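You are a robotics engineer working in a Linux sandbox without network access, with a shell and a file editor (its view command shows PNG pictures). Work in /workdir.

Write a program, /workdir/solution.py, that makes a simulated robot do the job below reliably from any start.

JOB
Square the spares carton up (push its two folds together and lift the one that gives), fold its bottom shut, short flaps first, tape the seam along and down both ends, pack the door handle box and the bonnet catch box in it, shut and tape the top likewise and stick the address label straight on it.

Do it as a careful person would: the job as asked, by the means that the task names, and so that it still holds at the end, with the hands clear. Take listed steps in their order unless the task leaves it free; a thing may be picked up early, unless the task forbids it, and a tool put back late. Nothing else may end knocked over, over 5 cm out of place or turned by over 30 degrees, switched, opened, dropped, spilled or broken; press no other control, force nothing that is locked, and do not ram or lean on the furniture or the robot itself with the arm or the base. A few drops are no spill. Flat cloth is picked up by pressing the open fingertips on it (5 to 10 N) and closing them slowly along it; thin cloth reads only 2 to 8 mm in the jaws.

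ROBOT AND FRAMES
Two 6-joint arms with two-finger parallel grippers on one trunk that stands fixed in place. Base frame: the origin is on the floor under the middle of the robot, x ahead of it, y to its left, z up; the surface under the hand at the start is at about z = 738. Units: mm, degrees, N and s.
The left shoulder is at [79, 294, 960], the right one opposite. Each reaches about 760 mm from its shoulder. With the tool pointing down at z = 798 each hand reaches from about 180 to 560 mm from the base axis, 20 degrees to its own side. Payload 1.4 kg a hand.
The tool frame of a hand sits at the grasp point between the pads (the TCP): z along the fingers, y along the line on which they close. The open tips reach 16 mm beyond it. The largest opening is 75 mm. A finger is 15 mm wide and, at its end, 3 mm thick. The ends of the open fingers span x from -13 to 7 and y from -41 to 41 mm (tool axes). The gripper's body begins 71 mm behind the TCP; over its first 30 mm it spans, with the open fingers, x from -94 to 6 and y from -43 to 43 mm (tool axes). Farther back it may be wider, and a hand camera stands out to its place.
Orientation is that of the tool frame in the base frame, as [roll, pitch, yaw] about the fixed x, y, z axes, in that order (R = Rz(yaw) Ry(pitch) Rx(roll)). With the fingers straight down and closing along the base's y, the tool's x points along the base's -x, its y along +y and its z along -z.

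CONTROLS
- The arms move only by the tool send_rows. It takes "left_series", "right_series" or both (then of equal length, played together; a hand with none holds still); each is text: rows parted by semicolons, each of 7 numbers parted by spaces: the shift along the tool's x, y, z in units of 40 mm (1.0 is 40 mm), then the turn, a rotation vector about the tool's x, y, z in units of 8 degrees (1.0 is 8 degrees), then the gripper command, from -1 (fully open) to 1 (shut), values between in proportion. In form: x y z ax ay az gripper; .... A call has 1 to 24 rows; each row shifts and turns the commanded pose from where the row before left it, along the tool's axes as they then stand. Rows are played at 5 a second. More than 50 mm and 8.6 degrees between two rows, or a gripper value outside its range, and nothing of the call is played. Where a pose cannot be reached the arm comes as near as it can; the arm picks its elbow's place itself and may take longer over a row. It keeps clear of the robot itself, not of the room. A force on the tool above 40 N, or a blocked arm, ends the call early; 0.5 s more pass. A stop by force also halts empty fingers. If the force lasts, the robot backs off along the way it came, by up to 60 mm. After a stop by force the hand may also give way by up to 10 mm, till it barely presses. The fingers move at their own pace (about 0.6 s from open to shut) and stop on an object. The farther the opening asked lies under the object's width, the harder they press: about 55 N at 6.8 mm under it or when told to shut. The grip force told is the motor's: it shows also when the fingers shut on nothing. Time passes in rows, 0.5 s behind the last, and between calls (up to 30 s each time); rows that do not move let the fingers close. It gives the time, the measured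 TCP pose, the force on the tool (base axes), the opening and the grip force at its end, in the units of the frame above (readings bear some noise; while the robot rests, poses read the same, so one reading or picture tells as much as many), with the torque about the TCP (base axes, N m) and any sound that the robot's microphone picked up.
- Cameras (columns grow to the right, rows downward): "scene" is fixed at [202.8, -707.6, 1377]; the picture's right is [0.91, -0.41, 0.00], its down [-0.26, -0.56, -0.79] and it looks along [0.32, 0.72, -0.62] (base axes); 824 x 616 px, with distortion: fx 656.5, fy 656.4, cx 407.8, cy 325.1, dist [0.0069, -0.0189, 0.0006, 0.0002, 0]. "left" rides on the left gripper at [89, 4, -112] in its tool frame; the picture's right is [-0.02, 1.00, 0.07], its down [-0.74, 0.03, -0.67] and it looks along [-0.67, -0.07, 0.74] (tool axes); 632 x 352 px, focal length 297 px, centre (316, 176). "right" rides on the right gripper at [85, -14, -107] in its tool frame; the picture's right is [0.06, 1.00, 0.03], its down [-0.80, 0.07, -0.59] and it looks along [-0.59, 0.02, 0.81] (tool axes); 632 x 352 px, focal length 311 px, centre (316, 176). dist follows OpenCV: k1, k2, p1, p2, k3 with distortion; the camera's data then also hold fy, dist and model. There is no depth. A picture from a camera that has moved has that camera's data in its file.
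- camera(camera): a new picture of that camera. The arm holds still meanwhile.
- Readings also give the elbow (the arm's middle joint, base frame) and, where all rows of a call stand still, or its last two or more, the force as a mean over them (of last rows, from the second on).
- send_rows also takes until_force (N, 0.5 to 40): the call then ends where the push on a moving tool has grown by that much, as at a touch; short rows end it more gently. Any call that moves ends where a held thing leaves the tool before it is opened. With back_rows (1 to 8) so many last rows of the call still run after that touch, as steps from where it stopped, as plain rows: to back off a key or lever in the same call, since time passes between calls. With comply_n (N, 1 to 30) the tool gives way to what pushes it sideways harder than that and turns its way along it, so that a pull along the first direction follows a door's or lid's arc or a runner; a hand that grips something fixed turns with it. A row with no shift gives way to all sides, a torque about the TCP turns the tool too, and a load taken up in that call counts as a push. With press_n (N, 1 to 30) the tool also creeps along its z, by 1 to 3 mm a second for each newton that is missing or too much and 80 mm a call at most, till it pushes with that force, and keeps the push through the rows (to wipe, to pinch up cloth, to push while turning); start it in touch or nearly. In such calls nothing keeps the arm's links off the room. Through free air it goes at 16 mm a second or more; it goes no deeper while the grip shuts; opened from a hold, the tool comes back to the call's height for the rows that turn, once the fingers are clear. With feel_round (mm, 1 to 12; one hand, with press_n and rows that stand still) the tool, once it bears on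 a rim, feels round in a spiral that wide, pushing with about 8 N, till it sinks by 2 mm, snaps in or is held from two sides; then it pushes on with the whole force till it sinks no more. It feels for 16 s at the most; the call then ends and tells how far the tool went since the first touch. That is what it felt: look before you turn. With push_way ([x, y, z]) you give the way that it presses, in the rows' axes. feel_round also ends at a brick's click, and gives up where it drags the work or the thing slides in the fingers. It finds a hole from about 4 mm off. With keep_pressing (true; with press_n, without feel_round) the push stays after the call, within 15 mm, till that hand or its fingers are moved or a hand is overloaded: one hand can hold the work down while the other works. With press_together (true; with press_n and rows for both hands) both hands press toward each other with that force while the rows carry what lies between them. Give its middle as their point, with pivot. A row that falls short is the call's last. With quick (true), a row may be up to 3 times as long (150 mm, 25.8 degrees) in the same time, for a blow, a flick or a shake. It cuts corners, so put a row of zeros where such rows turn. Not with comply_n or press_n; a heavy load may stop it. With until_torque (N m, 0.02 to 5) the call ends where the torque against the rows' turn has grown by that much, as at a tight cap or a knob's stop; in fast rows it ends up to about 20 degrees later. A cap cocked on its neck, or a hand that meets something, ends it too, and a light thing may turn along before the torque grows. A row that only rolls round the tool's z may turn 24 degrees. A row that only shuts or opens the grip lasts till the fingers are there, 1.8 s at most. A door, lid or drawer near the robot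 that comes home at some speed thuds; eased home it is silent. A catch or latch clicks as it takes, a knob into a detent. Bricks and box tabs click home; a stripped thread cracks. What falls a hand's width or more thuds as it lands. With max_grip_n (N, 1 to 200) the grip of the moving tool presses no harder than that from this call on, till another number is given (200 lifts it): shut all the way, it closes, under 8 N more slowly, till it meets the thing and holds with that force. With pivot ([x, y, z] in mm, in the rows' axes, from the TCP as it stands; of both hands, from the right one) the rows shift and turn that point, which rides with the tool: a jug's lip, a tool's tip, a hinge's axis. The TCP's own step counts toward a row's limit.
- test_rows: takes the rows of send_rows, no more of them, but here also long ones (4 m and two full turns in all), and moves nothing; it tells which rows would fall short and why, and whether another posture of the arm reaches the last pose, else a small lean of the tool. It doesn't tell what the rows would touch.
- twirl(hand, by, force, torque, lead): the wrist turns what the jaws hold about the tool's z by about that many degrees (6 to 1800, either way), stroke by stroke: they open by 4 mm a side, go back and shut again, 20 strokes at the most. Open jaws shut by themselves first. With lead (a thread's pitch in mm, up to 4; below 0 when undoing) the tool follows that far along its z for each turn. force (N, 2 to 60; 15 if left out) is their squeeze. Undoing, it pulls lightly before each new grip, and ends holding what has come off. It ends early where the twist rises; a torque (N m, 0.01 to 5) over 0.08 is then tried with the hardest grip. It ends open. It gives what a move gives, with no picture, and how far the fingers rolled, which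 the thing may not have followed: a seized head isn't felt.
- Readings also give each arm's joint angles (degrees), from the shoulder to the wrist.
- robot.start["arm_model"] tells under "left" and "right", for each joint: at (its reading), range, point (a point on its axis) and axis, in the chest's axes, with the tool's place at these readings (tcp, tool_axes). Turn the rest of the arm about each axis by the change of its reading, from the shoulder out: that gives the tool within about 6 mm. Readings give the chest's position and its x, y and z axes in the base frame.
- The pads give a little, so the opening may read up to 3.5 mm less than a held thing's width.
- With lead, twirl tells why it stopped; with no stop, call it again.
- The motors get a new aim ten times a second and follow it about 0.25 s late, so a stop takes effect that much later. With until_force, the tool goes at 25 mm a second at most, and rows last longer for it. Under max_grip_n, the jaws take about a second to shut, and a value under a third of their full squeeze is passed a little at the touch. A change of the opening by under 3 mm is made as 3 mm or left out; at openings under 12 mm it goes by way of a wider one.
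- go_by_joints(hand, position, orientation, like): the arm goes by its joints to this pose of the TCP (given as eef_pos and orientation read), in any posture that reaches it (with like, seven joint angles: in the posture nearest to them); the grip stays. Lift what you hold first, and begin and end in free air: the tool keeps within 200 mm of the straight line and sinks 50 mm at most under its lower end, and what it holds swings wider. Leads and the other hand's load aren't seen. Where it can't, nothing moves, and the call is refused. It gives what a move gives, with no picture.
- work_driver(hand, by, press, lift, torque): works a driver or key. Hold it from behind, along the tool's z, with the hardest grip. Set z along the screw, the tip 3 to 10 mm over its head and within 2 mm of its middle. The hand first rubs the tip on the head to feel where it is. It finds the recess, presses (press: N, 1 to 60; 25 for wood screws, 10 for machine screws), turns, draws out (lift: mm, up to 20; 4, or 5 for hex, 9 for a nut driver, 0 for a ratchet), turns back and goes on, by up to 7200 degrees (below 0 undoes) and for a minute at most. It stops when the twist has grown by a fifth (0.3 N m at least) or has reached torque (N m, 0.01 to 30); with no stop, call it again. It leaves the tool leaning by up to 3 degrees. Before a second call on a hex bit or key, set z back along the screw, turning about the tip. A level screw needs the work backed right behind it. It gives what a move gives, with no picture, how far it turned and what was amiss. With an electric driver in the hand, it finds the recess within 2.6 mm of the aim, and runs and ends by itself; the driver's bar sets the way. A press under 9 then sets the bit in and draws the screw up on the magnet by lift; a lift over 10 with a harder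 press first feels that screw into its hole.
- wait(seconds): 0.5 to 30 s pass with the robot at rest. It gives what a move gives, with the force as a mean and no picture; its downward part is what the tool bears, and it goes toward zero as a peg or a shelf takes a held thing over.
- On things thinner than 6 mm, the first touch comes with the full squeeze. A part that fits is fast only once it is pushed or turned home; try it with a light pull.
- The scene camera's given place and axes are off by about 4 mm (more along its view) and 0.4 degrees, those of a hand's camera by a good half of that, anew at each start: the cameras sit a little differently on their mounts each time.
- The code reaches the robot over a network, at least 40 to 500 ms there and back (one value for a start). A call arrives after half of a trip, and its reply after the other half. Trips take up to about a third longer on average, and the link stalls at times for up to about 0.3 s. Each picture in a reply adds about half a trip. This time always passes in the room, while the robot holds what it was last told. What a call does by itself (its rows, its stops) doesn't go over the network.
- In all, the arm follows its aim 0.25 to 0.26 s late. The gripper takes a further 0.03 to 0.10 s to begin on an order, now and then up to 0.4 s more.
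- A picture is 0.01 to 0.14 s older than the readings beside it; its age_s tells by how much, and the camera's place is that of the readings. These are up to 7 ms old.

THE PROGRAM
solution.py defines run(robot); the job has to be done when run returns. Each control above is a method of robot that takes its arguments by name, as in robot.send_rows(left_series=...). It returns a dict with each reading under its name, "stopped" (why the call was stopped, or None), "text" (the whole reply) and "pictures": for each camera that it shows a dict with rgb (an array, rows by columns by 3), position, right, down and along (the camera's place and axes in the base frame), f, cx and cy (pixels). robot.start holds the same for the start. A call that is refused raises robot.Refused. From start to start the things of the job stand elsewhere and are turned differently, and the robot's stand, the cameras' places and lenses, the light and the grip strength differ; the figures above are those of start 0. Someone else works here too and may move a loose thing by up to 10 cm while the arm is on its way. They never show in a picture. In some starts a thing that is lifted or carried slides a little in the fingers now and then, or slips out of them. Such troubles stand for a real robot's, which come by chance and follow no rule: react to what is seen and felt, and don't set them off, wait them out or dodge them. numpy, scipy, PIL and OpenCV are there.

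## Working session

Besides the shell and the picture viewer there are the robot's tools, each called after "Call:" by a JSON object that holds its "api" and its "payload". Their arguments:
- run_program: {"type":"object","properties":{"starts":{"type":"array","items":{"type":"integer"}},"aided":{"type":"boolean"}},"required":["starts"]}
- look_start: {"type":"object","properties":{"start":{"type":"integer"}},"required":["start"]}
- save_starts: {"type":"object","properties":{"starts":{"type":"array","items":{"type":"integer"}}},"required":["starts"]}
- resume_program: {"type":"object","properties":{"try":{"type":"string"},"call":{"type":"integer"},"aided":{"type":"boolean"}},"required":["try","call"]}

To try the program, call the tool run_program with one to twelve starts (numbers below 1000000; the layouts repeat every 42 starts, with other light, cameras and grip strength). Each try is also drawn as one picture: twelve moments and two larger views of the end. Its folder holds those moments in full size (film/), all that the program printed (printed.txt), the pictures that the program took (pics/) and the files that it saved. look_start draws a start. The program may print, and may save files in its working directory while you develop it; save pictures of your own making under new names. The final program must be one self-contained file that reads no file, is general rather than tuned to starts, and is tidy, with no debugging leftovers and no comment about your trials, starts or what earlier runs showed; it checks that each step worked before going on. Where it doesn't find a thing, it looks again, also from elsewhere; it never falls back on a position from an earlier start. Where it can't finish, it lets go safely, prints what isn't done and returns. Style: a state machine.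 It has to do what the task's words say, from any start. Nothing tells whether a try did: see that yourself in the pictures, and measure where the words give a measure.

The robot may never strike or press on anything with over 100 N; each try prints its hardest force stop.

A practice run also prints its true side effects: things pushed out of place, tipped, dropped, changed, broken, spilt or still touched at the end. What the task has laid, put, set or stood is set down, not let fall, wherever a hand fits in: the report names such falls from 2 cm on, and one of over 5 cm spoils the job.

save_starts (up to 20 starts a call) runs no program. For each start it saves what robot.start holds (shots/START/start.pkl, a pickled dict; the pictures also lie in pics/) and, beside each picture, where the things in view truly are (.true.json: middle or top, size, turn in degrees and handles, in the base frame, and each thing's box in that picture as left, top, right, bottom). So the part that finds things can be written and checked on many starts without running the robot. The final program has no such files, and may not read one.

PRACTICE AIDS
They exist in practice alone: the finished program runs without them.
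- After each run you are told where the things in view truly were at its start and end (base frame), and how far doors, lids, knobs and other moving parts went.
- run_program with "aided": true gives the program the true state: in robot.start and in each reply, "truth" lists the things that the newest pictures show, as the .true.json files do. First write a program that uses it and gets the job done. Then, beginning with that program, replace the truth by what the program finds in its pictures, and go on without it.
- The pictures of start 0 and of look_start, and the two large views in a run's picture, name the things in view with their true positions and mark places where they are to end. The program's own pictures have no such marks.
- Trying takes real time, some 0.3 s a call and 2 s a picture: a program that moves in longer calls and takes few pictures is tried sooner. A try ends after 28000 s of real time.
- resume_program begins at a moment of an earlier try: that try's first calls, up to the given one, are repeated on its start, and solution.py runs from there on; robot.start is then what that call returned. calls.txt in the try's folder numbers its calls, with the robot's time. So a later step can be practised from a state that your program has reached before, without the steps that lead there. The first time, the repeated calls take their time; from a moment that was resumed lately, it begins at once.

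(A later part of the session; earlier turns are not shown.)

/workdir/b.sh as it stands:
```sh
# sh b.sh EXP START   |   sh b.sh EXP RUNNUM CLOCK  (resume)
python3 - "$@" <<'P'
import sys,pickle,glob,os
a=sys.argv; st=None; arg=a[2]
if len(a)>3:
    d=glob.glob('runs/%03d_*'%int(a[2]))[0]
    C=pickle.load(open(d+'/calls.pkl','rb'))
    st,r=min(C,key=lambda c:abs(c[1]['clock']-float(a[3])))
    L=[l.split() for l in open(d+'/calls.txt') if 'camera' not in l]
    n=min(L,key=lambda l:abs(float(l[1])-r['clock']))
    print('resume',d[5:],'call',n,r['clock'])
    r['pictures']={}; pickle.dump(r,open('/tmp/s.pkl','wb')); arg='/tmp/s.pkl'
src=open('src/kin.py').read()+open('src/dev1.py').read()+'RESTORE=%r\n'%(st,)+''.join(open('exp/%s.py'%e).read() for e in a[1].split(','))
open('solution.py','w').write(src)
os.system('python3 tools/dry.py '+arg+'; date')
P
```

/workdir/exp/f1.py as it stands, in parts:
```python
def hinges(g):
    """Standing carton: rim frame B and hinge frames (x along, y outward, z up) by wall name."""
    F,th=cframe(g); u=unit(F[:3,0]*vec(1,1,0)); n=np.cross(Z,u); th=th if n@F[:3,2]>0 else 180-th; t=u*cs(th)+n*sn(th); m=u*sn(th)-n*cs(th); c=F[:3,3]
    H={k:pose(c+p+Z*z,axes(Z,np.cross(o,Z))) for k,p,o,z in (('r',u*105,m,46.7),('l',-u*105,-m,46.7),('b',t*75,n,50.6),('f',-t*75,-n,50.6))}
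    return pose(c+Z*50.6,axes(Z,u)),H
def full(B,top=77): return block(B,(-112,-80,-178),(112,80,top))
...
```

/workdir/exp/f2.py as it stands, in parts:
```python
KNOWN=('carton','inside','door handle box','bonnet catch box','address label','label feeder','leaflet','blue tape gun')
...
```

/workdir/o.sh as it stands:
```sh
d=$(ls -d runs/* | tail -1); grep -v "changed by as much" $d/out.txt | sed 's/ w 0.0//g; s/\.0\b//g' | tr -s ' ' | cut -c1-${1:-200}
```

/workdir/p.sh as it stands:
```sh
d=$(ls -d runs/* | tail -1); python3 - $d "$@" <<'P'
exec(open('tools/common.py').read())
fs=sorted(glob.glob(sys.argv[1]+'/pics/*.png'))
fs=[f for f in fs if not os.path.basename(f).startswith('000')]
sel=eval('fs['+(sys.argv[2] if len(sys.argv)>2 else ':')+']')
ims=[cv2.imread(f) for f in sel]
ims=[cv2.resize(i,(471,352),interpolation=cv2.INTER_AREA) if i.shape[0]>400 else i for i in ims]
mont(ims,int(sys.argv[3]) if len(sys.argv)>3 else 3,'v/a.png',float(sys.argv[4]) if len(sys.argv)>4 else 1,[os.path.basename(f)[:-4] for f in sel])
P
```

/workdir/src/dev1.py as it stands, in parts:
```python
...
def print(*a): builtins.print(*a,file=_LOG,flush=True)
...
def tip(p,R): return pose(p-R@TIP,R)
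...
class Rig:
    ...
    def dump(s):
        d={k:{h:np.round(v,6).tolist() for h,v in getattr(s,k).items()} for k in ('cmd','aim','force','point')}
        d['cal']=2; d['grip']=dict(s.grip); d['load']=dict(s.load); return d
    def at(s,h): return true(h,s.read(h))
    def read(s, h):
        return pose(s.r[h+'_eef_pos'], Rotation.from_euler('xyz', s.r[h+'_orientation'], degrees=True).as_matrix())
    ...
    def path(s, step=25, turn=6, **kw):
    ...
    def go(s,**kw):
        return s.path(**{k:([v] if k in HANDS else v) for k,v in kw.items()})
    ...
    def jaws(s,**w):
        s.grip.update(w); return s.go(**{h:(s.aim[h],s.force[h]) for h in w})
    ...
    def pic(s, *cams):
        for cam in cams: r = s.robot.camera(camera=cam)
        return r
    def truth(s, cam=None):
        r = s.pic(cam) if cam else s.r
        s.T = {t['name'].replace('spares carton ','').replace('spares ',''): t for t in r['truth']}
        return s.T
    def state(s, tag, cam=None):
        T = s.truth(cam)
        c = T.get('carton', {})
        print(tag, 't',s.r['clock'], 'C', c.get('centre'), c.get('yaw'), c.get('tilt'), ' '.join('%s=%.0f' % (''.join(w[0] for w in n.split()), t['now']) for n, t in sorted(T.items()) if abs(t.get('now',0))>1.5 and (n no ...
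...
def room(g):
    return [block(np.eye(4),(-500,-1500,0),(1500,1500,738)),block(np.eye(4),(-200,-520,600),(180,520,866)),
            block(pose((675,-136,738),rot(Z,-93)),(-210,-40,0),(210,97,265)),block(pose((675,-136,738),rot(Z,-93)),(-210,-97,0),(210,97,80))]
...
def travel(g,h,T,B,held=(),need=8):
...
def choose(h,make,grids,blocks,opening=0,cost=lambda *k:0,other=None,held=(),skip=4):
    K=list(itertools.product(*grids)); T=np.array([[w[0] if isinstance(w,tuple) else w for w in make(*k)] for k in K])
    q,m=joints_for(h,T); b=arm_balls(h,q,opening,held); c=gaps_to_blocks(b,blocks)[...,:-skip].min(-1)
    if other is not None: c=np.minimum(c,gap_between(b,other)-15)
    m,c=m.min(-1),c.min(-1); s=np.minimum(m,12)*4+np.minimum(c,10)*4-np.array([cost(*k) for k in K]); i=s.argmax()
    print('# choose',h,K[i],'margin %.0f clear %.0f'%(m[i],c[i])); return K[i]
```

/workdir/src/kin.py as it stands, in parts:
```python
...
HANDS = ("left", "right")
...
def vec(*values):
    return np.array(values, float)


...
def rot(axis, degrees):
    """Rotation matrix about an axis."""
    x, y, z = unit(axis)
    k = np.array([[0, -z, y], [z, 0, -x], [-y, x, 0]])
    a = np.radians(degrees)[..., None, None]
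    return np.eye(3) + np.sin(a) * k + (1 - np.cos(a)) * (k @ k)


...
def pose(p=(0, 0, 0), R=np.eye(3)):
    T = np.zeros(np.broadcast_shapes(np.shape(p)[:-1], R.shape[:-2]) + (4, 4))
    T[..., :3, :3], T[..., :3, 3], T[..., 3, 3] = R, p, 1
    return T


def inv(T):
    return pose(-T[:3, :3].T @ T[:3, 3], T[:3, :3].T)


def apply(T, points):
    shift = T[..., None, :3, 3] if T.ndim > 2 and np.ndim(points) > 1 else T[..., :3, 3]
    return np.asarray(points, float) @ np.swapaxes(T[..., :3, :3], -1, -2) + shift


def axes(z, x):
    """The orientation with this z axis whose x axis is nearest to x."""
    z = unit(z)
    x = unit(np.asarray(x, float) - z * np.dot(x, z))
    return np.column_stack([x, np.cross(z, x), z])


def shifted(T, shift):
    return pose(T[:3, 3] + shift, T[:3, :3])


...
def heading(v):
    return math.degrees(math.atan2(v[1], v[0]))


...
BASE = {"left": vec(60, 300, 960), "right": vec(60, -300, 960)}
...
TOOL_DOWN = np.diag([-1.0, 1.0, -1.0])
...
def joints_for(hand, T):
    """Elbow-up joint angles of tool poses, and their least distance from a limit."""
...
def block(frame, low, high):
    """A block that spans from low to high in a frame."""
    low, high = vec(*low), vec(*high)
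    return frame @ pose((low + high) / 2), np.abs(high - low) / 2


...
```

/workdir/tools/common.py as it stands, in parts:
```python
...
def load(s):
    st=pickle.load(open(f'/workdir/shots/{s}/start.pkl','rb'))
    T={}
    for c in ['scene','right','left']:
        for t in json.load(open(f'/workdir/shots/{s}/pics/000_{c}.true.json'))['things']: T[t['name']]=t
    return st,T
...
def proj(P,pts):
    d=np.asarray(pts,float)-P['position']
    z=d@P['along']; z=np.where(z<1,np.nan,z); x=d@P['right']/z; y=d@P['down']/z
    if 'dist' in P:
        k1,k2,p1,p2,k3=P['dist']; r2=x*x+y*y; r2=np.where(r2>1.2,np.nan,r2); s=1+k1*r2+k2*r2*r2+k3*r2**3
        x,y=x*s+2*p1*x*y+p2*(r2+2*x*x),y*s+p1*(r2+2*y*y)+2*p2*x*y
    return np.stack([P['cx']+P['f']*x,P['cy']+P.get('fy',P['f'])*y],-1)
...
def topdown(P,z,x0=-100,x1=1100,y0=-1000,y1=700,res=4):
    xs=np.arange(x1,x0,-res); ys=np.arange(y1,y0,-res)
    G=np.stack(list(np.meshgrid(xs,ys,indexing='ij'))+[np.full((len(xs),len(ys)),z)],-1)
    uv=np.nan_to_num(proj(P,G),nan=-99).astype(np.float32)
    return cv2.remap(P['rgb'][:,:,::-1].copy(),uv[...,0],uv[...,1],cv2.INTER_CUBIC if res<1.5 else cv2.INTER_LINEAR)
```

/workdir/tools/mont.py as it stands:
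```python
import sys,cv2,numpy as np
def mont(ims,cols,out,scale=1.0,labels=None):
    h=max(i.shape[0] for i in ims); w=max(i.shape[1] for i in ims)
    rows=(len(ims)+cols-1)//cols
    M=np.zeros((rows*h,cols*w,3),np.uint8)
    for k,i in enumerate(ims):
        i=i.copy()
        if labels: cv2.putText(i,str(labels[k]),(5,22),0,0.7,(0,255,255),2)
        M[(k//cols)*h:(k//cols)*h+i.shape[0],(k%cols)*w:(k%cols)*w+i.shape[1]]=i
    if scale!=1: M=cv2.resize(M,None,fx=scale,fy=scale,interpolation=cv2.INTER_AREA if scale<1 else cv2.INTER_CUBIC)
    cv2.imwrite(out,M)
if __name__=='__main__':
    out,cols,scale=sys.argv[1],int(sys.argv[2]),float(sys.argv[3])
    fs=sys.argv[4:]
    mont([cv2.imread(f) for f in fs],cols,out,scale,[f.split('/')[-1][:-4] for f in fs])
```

View /workdir/shots/13/pics/000_scene.png

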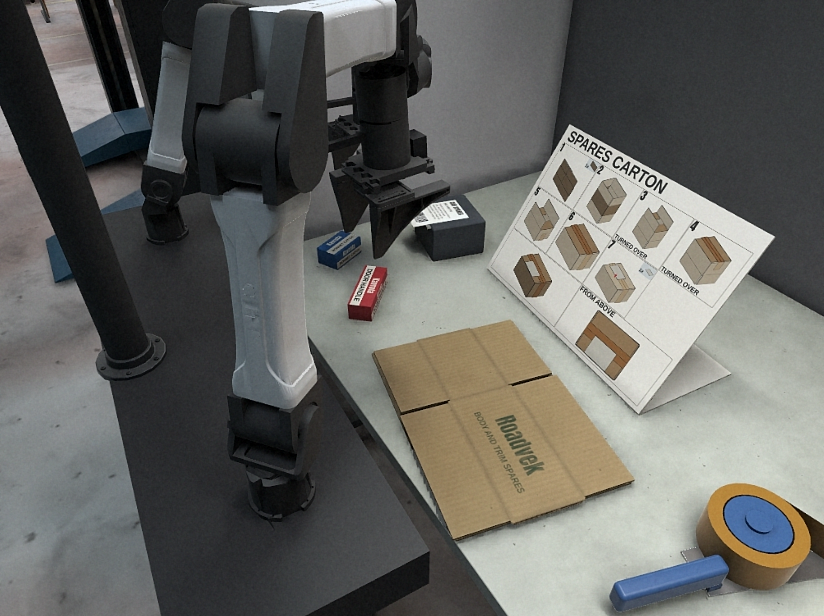

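```bash
cd /workdir && python3 -c "
exec(open('tools/common.py').read())
st,T=load(13)
for n in ('address label','label feeder','spares carton','blue tape gun'): print(T.get(n))
print(st.keys()); print({k:v for k,v in st['pictures']['left'].items() if k!='rgb'})
for s in range(42):
    st,T=load(s)
    f=lambda n:'%4d %4d %4d'%(*T[n]['centre'][:2],T[n]['yaw']) if n in T else '      -       '
    print('%2d'%s,' | '.join(f(n) for n in ('spares carton','door handle box','bonnet catch box','address label','leaflet','blue tape gun')))
"
```

```text
{'name': 'address label', 'centre': [545.0, 205.0, 814.0], 'size': [76.0, 114.0, 0.0], 'yaw': -101.0, 'tilt': 0, 'foot_top_z': [813.0, 814.0], 'box': [308, 215, 393, 293]}
{'name': 'label feeder', 'centre': [571.0, 199.0, 776.0], 'size': [120.0, 118.0, 75.0], 'yaw': -101.0, 'tilt': 0, 'foot_top_z': [738.0, 813.0], 'box': [289, 197, 402, 306]}
{'name': 'spares carton', 'centre': [394.0, -155.0, 740.0], 'size': [210.0, 101.0, 4.0], 'yaw': -100.0, 'tilt': 0, 'foot_top_z': [738.0, 742.0], 'box': [99, 91, 125, 175]}
None
dict_keys(['stopped', 'text', 'clock', 'left_eef_pos', 'left_orientation', 'left_force', 'left_moment', 'left_width', 'left_grasp_force', 'left_joint angles', 'left_elbow', 'right_eef_pos', 'right_orientation', 'right_force', 'right_moment', 'right_width', 'right_grasp_force', 'right_joint angles', 'right_elbow', 'chest position', 'chest axes', 'pictures', 'arm_model'])
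{'position': array([ 271.8,  183.9, 1062.3]), 'right': array([ 0.1,  1. , -0. ]), 'down': array([ 0.8, -0.1,  0.6]), 'along': array([ 0.5, -0.1, -0.8]), 'f': 314.0, 'cx': 316.0, 'cy': 176.0, 'age_s': 0.052}
 0  431  -83  -82 |  443  151  150 |  332  216 -171 |  599  128  -85 |       -        |       -       
 1  415 -253  -87 |  530 -107  -27 |  306  -69  122 |  583   36  -76 |       -        |       -       
 2       -        |  420  116 -123 |  358  243 -147 |  522  197 -101 |       -        |       -       
 3  381  -39 -112 |  287  253   96 |  206  245   88 |  490  152  -86 |       -        |       -       
 4  392 -265  -12 |  471  -19 -176 |  599   89 -165 |  611  -66  -96 |       -        |  438 -623   24
 5  501 -174  -65 |  384   77  174 |  334  220   84 |  542  123  -60 |       -        |  560 -498   24
 6       -        |  485   40  103 |  436  181 -165 |  593  119  -71 |       -        |       -       
 7  390 -134  -81 |  377  122  -61 |  521   67  -90 |  630   76  -94 |       -        |       -       
 8  382  -57  -81 |  348  180  104 |  240  270 -123 |  522  176  -69 |       -        |       -       
 9  434   -2  -66 |  412  299    9 |  356  184  -30 |  608  197  -72 |       -        |       -       
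10       -        |  561  186   98 |  414   97  -43 |  650  -15 -113 |  522 -457 -153 |  124 -514  -16
11  512  -81  -85 |  367   89  142 |  349  217  108 |  494  187 -101 |       -        |       -       
12  335 -171 -123 |  697   36 -107 |  459    1  107 |  679 -119 -146 |       -        |  188 -523  -12
13  394 -155 -100 |  347  103 -130 |  358  258   29 |  545  205 -101 |       -        |       -       
14  360  -65  -68 |  329  299   77 |  350  182  107 |  588  212  -59 |       -        |       -       
15  352 -223  -49 |  286   11   59 |  400  125  -49 |  547   11  -60 |       -        |  474 -550   40
16  453  -25 -117 |  454  204  168 |  611  -99  -92 |  631   85  -97 |       -        |       -       
17  470  -43 -116 |  338  203   61 |  497  345   86 |  573  209  -85 |       -        |       -       
18  526 -188  -79 |  514   55  153 |  508  160  130 |  661   -8  -60 |       -        |       -       
19  495  -37  -65 |  453  233   61 |  342  165  -51 |  630  209  -54 |       -        |       -       
20  343  -64  -91 |  284  209  100 |  376  179 -131 |  523  217  -80 |       -        |       -       
21  451 -211 -114 |  485  -17 -180 |  384  107  -93 |  511  122 -108 |       -        |       -       
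22  455  -87 -133 |  623   43  -91 |  582  195  133 |  711  -58 -138 |       -        |  208 -503   48
23  484 -283  -92 |  355   29  -70 |  345  176  180 |  557    5  -80 |       -        |       -       
24       -        |  381  267  107 |  560  260  -30 |  518  147  -94 |       -        |  428 -488   39
25  373 -157 -147 |  602  -17 -104 |  467  -14   84 |  707  -90 -165 |  637 -472 -143 |  162 -501   -6
26  400 -149  -84 |  311   22  136 |  276  156  -13 |  514  130  -84 |       -        |       -       
27  409 -136  -81 |  459   19   -9 |  452  177    0 |  614   37  -63 |       -        |       -       
28  465 -106  -96 |  334   94   86 |  388  248 -118 |  568  185  -83 |       -        |       -       
29  326 -188  -64 |  408   31 -130 |  286   97  154 |  510  161  -93 |       -        |       -       
30  365  -22  -88 |  362  138 -166 |  337  298  -60 |  538  256  -83 |       -        |       -       
31  367 -145 -108 |  414   86  167 |  492  202   78 |  615  139 -111 |       -        |       -       
32  393 -232  -87 |  332  131  173 |  245  -16 -163 |  511  152  -60 |       -        |       -       
33  436 -344 -112 |  466  -35  105 |  356  -81 -127 |  592  -21 -120 |  728 -367 -104 |  507 -679  -11
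34  364 -157 -143 |  522  183   47 |  598 -122  -47 |  628   52 -158 |  664 -312 -135 |       -       
35  370 -164  -93 |  392   69  153 |  337  173  166 |  580   85  -92 |       -        |       -       
36       -        |  485    3  151 |  525  115    4 |  671  -60  -69 |       -        |       -       
37  394  -71  -96 |  381  189  134 |  317   99 -169 |  521  107 -103 |       -        |       -       
38  351 -170   -3 |  375  302   -5 |  298  134 -161 |  508  198  -99 |       -        |       -       
39  478  -73 -153 |  545  137  102 |  678   88 -180 |  708  -50 -126 |       -        |  306 -498  -21
40  492 -204  -76 |  453   -4  -89 |  418  168  -55 |  612   80  -84 |       -        |       -       
41  376 -118  -97 |  449   54  -47 |  501  201  159 |  656   40 -142 |       -        |       -       
```

```bash
cd /workdir && cat > exp/e33.py <<'E'

def lab(g,tag,B,*cams):
    if cams: g.truth(cams[0]); T0=g.T; [g.pic(c) for c in cams[1:]]
    else: T0=g.truth()
    t=T0.get('address label')
    print(tag,'t',g.r['clock'],'w',g.r['left_width'],t and (apply(inv(B),t['centre']).round(),t['size'],t['yaw'],t['tilt'],t['foot_top_z']),'FL',np.round(g.r['left_force']),[n for n in T0 if 'label' in n and n not in KNOWN])
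def main(g):
    g.truth('scene'); B,H=hinges(g); B=shifted(B,Z*3.4); print(B[:3,3],heading(B[:3,0])); h='left'
    L=pose((545,205,813.7),rot(Z,-101))
    def A(s,back=0,up=0): return L@pose((0,-57+2-back,up),axes(Y,X*s))
    def P(s,x,z,tilt): return B@pose((x,35,z),rot(Y,tilt)@axes(X,-Y*s))@pose((0,0,-16))
    feeder=block(L,(-60,-33,-76),(60,85,0))
    s,=choose(h,lambda s:[A(s,60),A(s),P(s,-39,60,25),P(s,-39,6,25)],[(1,-1)],room(g)+[feeder],30)
    g.grip={'left':30,'right':0}
    RR=B[:3,:3]@rot(Y,20)@TOOL_DOWN
    def Q(x,z,f=0,s=1,y=35): return B@tip(vec(x,y,z),rot(Y,15)@axes(-Z,Y*s)),-Z*f
    q,=choose('right',lambda s:[Q(x,z,0,s) for x in (-50,50) for z in (0,50)],[(1,-1)],room(g))
    travel(g,'right',Q(100,60,0,q)[0],room(g)+[full(B,5)])
    travel(g,h,A(s,60),room(g)+[full(B,5),feeder]); lab(g,'before',B,'left')
    g.go(left=A(s,25),step=8); e=A(s,25)[:3,3]-g.at(h)[:3,3]; print(e); g.go(left=shifted(A(s,25),e)); g.go(left=shifted(A(s),e),step=6); lab(g,'in',B,'left','scene')
    g.jaws(left=0); lab(g,'grip',B,'left')
    for b,u in ((10,3),(30,8),(60,15),(110,25)): g.go(left=shifted(A(s,b,u),e),step=6); lab(g,(b,u),B,*(('left','scene') if b in(30,110) else ()))
    travel(g,h,P(s,-39,90,10),room(g)+[full(B,5),feeder],held=[(0,0,60,45),(0,0,100,45)]); lab(g,'over',B,'left','scene','right')
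    for z,t in ((60,25),(40,25),(25,25),(12,25),(6,25)): g.go(left=P(s,-39,z,t),step=5); lab(g,z,B,*(('left','scene') if z in(40,6) else ()))
    g.path(right=[Q(40,30,0,q),Q(40,0,0,q),Q(40,0,8,q)],step=10); lab(g,'press',B,'left')
    g.go(right=Q(0,0,8,q),step=6); lab(g,'wipe',B)
    g.jaws(left=10); lab(g,'open',B,'left'); g.go(left=P(s,-75,8,25),step=5); lab(g,'out',B,'left','scene')
    g.go(left=P(s,-150,60,25)); g.go(right=Q(-52,0,8,q),step=6); lab(g,'wipe',B)
    g.path(right=[Q(-52,30,0,q),Q(60,60,0,q)]); lab(g,'end',B,'left','scene','right'); g.state('')
E
sh b.sh f1,f2,f3,e33 35 317.2
```

```text
# choose left (1,) margin -47 clear -21
# choose right (-1,) margin -42 clear 72

[('main', 467, "travel(g,'right',Q(100,60,0,q)[0],room(g)+[full(B,"), ('travel', 331, "o=balls(g,HANDS[h=='left']); a=joints_for(h,g.aim[")] AssertionError(('right', array([ 21.6,  62.4,  13.8, 110.5,  13.5, -26.6]), np.float64(-65.69799204249398)))
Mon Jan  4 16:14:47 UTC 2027
resume 035_start13 call ['179', '317.2', 's', 'send_rows'] 317.2
```

```bash
cd /workdir && cat /tmp/out.txt; cat > /tmp/t.py <<'E'
exec(open('tools/common.py').read())
L=pose((545,205,813.7),rot(Z,-101))
for s in (1,-1):
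  for dn in (0,10,20,30):
    print(s,dn,[ (a,joints_for('left',L@pose((0,-55,0),rot(Z,a)@rot(X,-dn)@axes(Y,X*s)))[0].round()) for a in (0,)],[int(joints_for('left',L@pose((0,-55,0),rot(Z,a)@rot(X,-dn)@axes(Y,X*s))@pose((0,0,-b)))[1]) for a in (-40,0,40) for b in (0,50)])
B=pose((385,-65,842),rot(Z,-44))
for s in (1,-1):
  for t in (15,25,35):
    print(s,t,[joints_for('left',B@pose((-39,n,6),rot(Y,t)@axes(X,-Y*s))@pose((0,0,-16)))[0].round() for n in (35,-35)])
E
python3 /tmp/t.py
```

```text
[387.5 -63.  919. ] -42.58049078334367
# choose left (1,) margin -47 clear -21
# choose right (-1,) margin -42 clear 72
1 0 [(0, array([  -2.,   68.,  140., -118.,   -9.,  -90.]))] [-8, -13, -30, -44, -25, -32]
1 10 [(0, array([  -2.,   57.,  145., -101.,   -9.,  -88.]))] [19, 21, -13, -25, -1, 0]
1 20 [(0, array([ -2.,  45., 147., -81.,  -8., -87.]))] [32, 27, 7, 0, 3, -3]
1 30 [(0, array([ -3.,  34., 144., -59.,  -7., -86.]))] [39, 36, 29, 20, -3, -10]
-1 0 [(0, array([ -20.,   68.,  140., -118.,    9.,   90.]))] [-26, -32, -30, -44, -8, -12]
-1 10 [(0, array([ -20.,   57.,  145., -101.,    9.,   88.]))] [-1, 0, -13, -25, 19, 20]
-1 20 [(0, array([-20.,  45., 147., -81.,   8.,  87.]))] [3, -3, 7, 1, 32, 27]
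-1 30 [(0, array([-20.,  34., 144., -58.,   7.,  86.]))] [-3, -10, 29, 20, 39, 35]
1 15 [array([-35.,  39., 151., -84.,  -9., -88.]), array([-50.,  39., 151., -85.,   6., -92.])]
1 25 [array([-36.,  27., 148., -60.,  -8., -86.]), array([-50.,  27., 149., -60.,   5., -92.])]
1 35 [array([-36.,  19., 142., -36.,  -7., -85.]), array([-49.,  19., 143., -37.,   4., -93.])]
-1 15 [array([-54.,  39., 151., -84.,   9.,  88.]), array([-67.,  39., 146., -79.,  22.,  84.])]
-1 25 [array([-53.,  27., 148., -60.,   8.,  86.]), array([-66.,  28., 143., -55.,  20.,  80.])]
-1 35 [array([-53.,  19., 142., -36.,   7.,  85.]), array([-65.,  22., 137., -32.,  17.,  77.])]
```

```bash
cd /workdir && python3 - <<'E'
s=open('exp/e33.py').read()
s=s.replace("L@pose((0,-57+2-back,up),axes(Y,X*s))","L@pose((0,-57+2-back,up),rot(X,-22)@axes(Y,X*s))")
s=s.replace("rot(Y,15)@axes(-Z,Y*s)","rot(X,25)@rot(Y,10)@axes(-Z,Y*s)")
s=s.replace("travel(g,h,A(s,60)","travel(g,h,A(s,45,15)").replace("[A(s,60),","[A(s,45,15),").replace("((10,3),(30,8),(60,15),(110,25))","((10,3),(30,12),(50,35),(70,90))").replace("b in(30,110)","b in(30,70)")
open('exp/e33.py','w').write(s)
E
sh b.sh f1,f2,f3,e33 35 317.2
```

```text
dry ok 50 calls
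# choose left (-1,) margin 6 clear 25
# choose right (-1,) margin 25 clear 127

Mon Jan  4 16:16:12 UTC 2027
resume 035_start13 call ['179', '317.2', 's', 'send_rows'] 317.2
```

Call:
{"api": "resume_program", "payload": {"try": "035_start13", "call": 179, "aided": true}}

```text
start 13: the program ran to its end; ended at 374 s after 50 calls; force stops 0; side effects: none; picture: runs/045_start13/film.png
truly, at the start (base frame, mm): spares carton middle [394.0, -155.0, 740.0], turned -100.0 degrees; door handle box middle [347.0, 103.0, 755.0], turned -130.0 degrees; spares carton inside top [350.0, -148.0, 817.0], turned -100.0 degrees; bonnet catch box middle [358.0, 258.0, 756.0], turned 29.0 degrees; address label middle [545.0, 205.0, 814.0], turned -101.0 degrees; spares carton left bottom flap middle [316.0, -111.0, 747.0], turned to 0.0 degrees (shut 90.0, open 0.0); spares carton front bottom flap middle [307.0, -140.0, 740.0], turned to 0.0 degrees (shut 90.0, open 0.0); label feeder middle [571.0, 199.0, 776.0], turned -101.0 degrees; spares carton left wall middle [399.0, -126.0, 747.0], turned to 2.0 degrees (shut 90.0, open 0.0); spares carton back bottom flap middle [281.0, -288.0, 749.0], turned to 0.0 degrees (shut 90.0, open 0.0); spares carton right bottom flap middle [280.0, -318.0, 743.0], turned to -0.0 degrees (shut 90.0, open 0.0); spares carton back wall middle [368.0, -303.0, 749.0], turned to 178.0 degrees (shut 90.0, open 0.0); spares carton left top flap middle [483.0, -140.0, 747.0], turned to 0.0 degrees (shut 90.0, open 0.0); spares carton front top flap middle [482.0, -171.0, 740.0], turned to 0.0 degrees (shut 90.0, open 0.0); spares carton right wall middle [363.0, -333.0, 743.0], turned to 2.0 degrees (shut 90.0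, open 0.0); spares carton back top flap middle [456.0, -318.0, 749.0], turned to 0.0 degrees (shut 90.0, open 0.0)
truly, at the end (base frame, mm): spares carton middle [279.0, -70.0, 865.0], turned -46.0 degrees; door handle box middle [325.0, 133.0, 755.0], turned -157.0 degrees; spares carton inside top [335.0, -17.0, 910.0], turned -46.0 degrees; address label middle [359.0, 7.0, 918.0], turned -137.0 degrees; spares carton left bottom flap middle [289.0, 29.0, 912.0], turned to 90.0 degrees (shut 90.0, open 0.0); spares carton right bottom flap middle [386.0, -68.0, 912.0], turned to 90.0 degrees (shut 90.0, open 0.0); spares carton left wall middle [263.0, 58.0, 865.0], turned to 87.5 degrees (shut 90.0, open 0.0); spares carton back bottom flap middle [367.0, 5.0, 915.0], turned to 90.3 degrees (shut 90.0, open 0.0); spares carton right wall middle [411.0, -96.0, 865.0], turned to 87.5 degrees (shut 90.0, open 0.0); spares carton front bottom flap middle [307.0, -44.0, 916.0], turned to 90.2 degrees (shut 90.0, open 0.0); spares carton back wall middle [395.0, 32.0, 865.0], turned to 92.5 degrees (shut 90.0, open 0.0); spares carton left top flap middle [264.0, 58.0, 780.0], turned to 0.8 degrees (shut 90.0, open 0.0); spares carton right top flap middle [411.0, -97.0, 780.0], turned to 0.0 degrees (shut 90.0, open 0.0); spares carton back top flap middle [394.0, 31.0, 776.0], turned to 0.8 degrees (shut 90.0, open 0.0); spares carton front top flap middle [280.0, -70.0, 776.0], turned to 0.7 degrees (shut 90.0, open 0.0); leaflet middle [674.0, -136.0, 871.0], turned -93.0 degrees
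truly, parts that move: spares carton left bottom flap turns from 90 (shut) to 0 (open) degrees: 0 at the start, 0 to 90.3 on the way, 90 at the end; spares carton front bottom flap turns from 90 (shut) to 0 (open) degrees: 0 at the start, 0 to 90.2 on the way, 90.2 at the end; spares carton left wall turns from 90 (shut) to 0 (open) degrees: 2 at the start, 2 to 87.5 on the way, 87.5 at the end; spares carton back bottom flap turns from 90 (shut) to 0 (open) degrees: 0 at the start, 0 to 90.3 on the way, 90.3 at the end; spares carton right bottom flap turns from 90 (shut) to 0 (open) degrees: -0 at the start, -0 to 90.1 on the way, 90 at the end; spares carton back wall turns from 90 (shut) to 0 (open) degrees: 178 at the start, 92.5 to 178 on the way, 92.5 at the end; spares carton left top flap turns from 90 (shut) to 0 (open) degrees: 0 at the start, 0 to 0.8 on the way, 0.8 at the end; spares carton front top flap turns from 90 (shut) to 0 (open) degrees: 0 at the start, 0 to 1.6 on the way, 0.7 at the end
```

```bash
cd /workdir && sh o.sh; sh p.sh : 4 0.7
```

```text
[387.5 -63. 919. ] -42.58049078334367
# choose left (-1,) margin 6 clear 25
# choose right (-1,) margin 25 clear 127
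before t 333.4 w 29.9 (array([ -65., 304., -105.]), [76, 114, 0], -101, 0, [813, 814]) FL [-1. 0. -1.] []
[-0.5 0.4 -0.8]
in t 337.4 w 29.9 (array([ -65., 304., -105.]), [76, 114, 0], -101, 0, [813, 814]) FL [ 0. -0. 1.] []
grip t 338.6 w 0.3 (array([-62., 305., -99.]), [76, 114, 0], -101, 0, [813, 826]) FL [-1. 1. 2.] []
(10, 3) t 339.9 w 0.3 (array([-68., 303., -99.]), [76, 114, 0], -101, 0, [813, 826]) FL [ 2. -1. -1.] []
(30, 12) t 341.3 w 0.3 (array([ -94., 290., -102.]), [76, 114, 0], -101, 13, [809, 824]) FL [ 1. 0. -0.] []
(50, 35) t 343.4 w 0.3 (array([-111., 280., -89.]), [76, 114, 0], -101, 18, [813, 847]) FL [ 1. -1. -1.] []
(70, 90) t 346 w 0.3 (array([-135., 264., -48.]), [76, 114, 0], -101, 36, [841, 901]) FL [ 0. 1. -1.] []
over t 349 w 0.3 (array([-6., 39., 68.]), [76, 114, 0], -133, 25, [965, 1008]) FL [ 0. -0. -2.] []
60 t 351.2 w 0.3 (array([-12., 35., 31.]), [76, 114, 0], -133, 38, [917, 983]) FL [ 1. -0. -0.] []
40 t 352.6 w 0.3 (array([-5., 35., 23.]), [76, 114, 0], -133, 27, [917, 967]) FL [-1. 0. 0.] []
25 t 354.1 w 0.3 (array([-2., 34., 16.]), [76, 114, 0], -133, 18, [917, 952]) FL [-0. 0. 0.] []
12 t 355.4 w 0.3 (array([-1., 34., 8.]), [76, 114, 0], -133, 4, [917, 938]) FL [0. 1. 0.] []
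6 t 356.3 w 0.3 (array([-0., 35., 6.]), [76, 114, 0], -133, 1, [917, 934]) FL [-1. 1. 2.] []
press t 360 w 0.3 (array([-1., 34., 6.]), [76, 114, 0], -133, 0, [917, 933]) FL [ 1. -1. 1.] []
wipe t 362.2 w 0.3 (array([-1., 34., 6.]), [76, 114, 0], -133, 0, [917, 933]) FL [-0. 2. 1.] []
open t 363.2 w 10.4 (array([-1., 34., 5.]), [76, 114, 0], -133, 0, [917, 930]) FL [-1. 1. 1.] []
out t 365.5 w 10.4 (array([-20., 37., 0.]), [76, 114, 0], -133, 0, [917, 921]) FL [-0. -1. 0.] []
wipe t 369.6 w 10.4 (array([-63., 40., -1.]), [76, 114, 0], -133, 0, [917, 918]) FL [1. 1. 1.] []
end t 372 w 10.4 (array([-68., 32., -1.]), [76, 114, 0], -137, 0, [917, 918]) FL [-1. -1. -0.] []
 t 372 C [279, -70, 865] -46 90 bbf=90 fbf=90 lbf=90 lw=88 rbf=90
```

View /workdir/v/a.png

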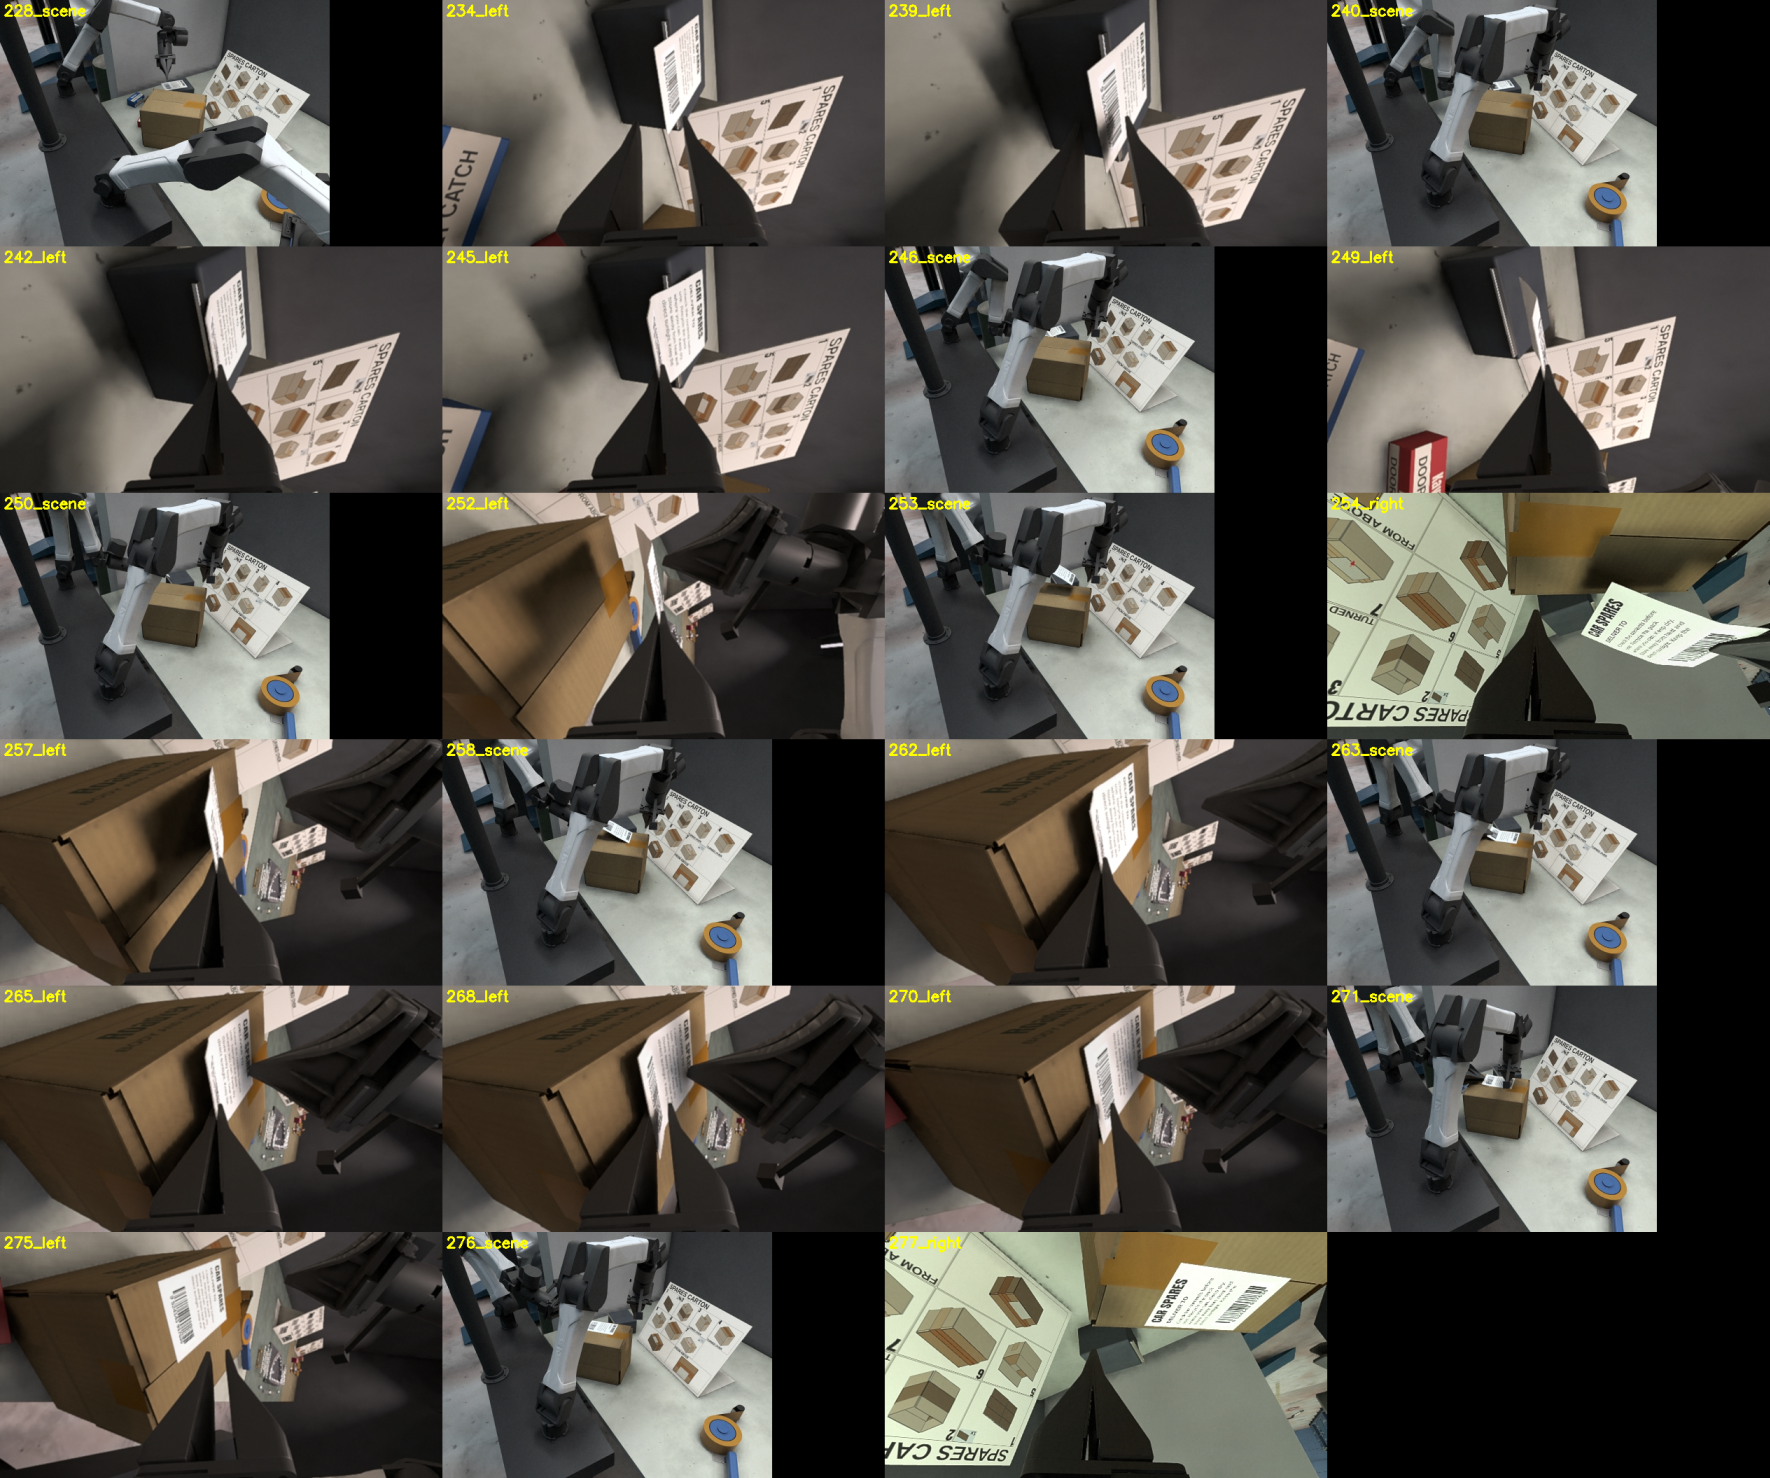

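```bash
cd /workdir
python3 - <<'E'
exec(open('tools/common.py').read())
ims=[cv2.resize(cv2.imread(f'shots/{s}/pics/000_scene.png'),(280,209),interpolation=cv2.INTER_AREA) for s in range(42)]
mont(ims,7,'v/a.png',1,[str(s) for s in range(42)])
E
```

```text
(no output)
```

View /workdir/v/a.png

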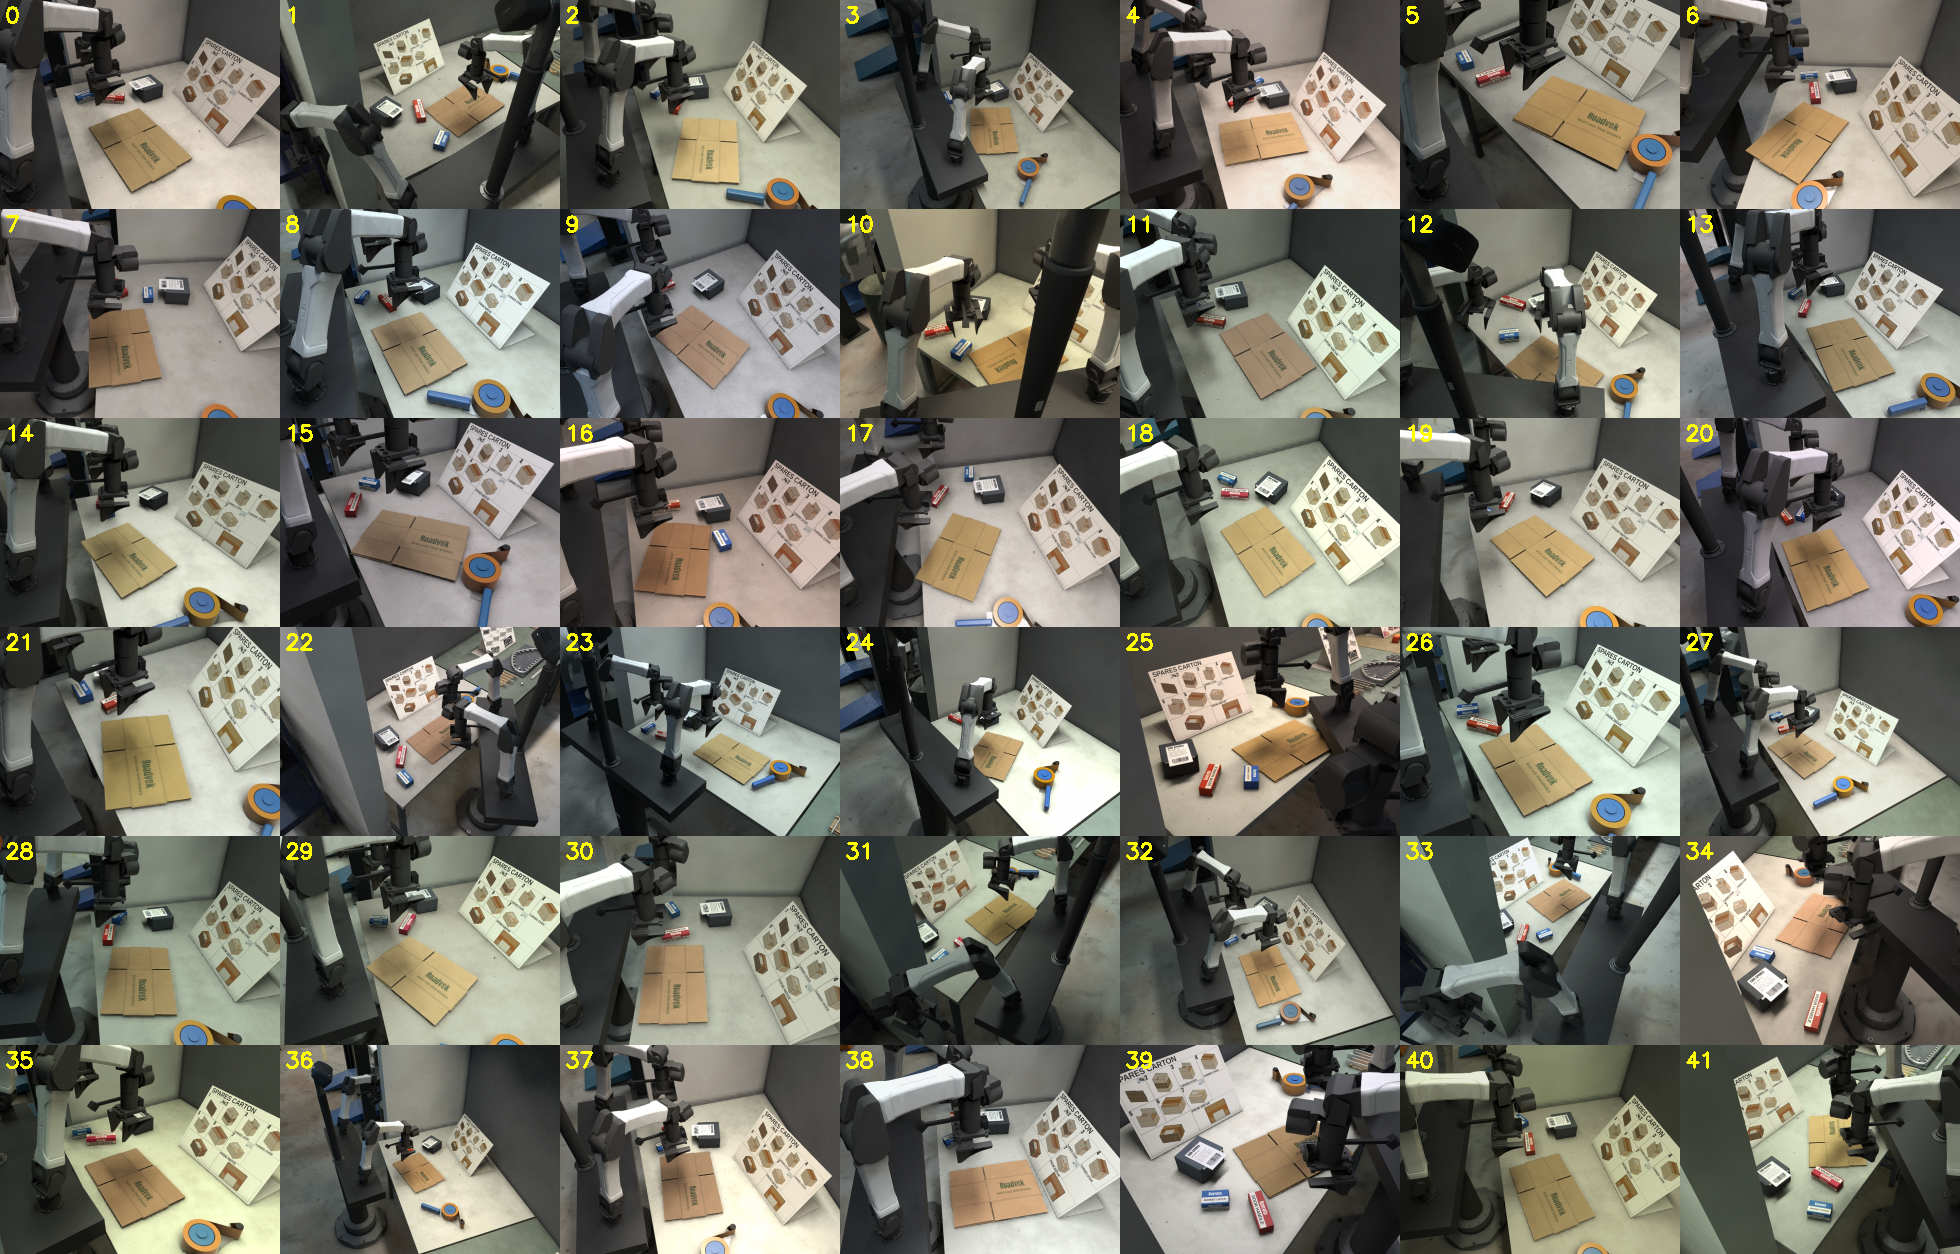

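```bash
cd /workdir && cat > /tmp/b.py <<'E'
exec(open('tools/common.py').read())
ims=[]; out={}
for s in range(42):
    st,T=load(s); P=st['pictures']['scene']; z=T['label feeder']['foot_top_z'][0]
    L=np.log(cv2.GaussianBlur(P['rgb'].astype(np.float32).mean(2),(0,0),.8)+10); best=(-1,)
    a=np.arange(-100,1300,3.); b=np.arange(-1200,1000,3.)
    for ang in np.arange(-62,30,1.):
        R=rot(Z,ang); G=a[:,None,None]*R[:,0]+b[None,:,None]*R[:,1]+Z*z
        uv=np.nan_to_num(proj(P,G),nan=-99).astype(np.float32); O=cv2.remap(L,uv[...,0],uv[...,1],cv2.INTER_LINEAR,borderValue=np.nan)
        ga=np.nan_to_num(np.roll(O,-1,0)-np.roll(O,1,0)); gb=np.nan_to_num(np.roll(O,-1,1)-np.roll(O,1,1))
        F=np.cumsum(np.clip((ga-2*abs(gb))/.3,0,1),1); K=np.cumsum(np.clip((-ga-2*abs(gb))/.2,0,1),1); S=np.cumsum(np.clip((abs(gb)-2*abs(ga)-.01)/.08,0,1),0)
        K=cv2.dilate(K[:,367:]-K[:,:-367],np.ones((9,1))); F=F[:,367:]-F[:,:-367]; S=S[267:]-S[:-267]
        sc=F[:-267]+K[267:]+S[:,367:]+cv2.dilate(S[:,:-367],np.ones((1,9)))
        i,j=np.unravel_index(sc.argmax(),sc.shape)
        if sc[i,j]>best[0]: best=(sc[i,j],ang,a[i]*R[:,0]+b[j+367]*R[:,1]+Z*z)
    _,ang,c=best; out[s]=(ang,c); R=rot(Z,ang)
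    im=topdown(P,z,-100,1000,-900,600,5); px=lambda p:(int((600-p[1])/5),int((1000-p[0])/5))
    cv2.polylines(im,[np.array([px(c+R@vec(x,y,0)) for x,y in ((0,0),(800,0),(800,-1100),(0,-1100))])],True,(0,255,0))
    for h in HANDS: cv2.circle(im,px(BASE[h]),3,(0,0,255),-1); cv2.line(im,px(BASE[h]),px(st[h+'_eef_pos']),(0,0,255))
    cv2.circle(im,px((385,-65)),27,(255,0,0)); ims.append(im)
    print(s,ang,c.round(),'front',round((vec(385,-65,z)-c)@R[:,0]),'wall',round(-(vec(385,-65,z)-c)@R[:,1]),'L',np.round(st['left_eef_pos']),'R',np.round(st['right_eef_pos']),T.get('spares carton',{}).get('size'))
pickle.dump(out,open('v/bench.pkl','wb')); mont(ims,6,'v/a.png',1,[str(s) for s in range(42)])
E
time python3 /tmp/b.py | sed 's/\.0//g; s/\.//g' | tr -s ' '
```

```text
Traceback (most recent call last):
  File "/tmp/b.py", line 4, in <module>
    st,T=load(s); P=st['pictures']['scene']; z=T['label feeder']['foot_top_z'][0]
                                               ~^^^^^^^^^^^^^^^^
KeyError: 'label feeder'

real	0m0.475s
user	0m0.461s
sys	0m0.109s
```

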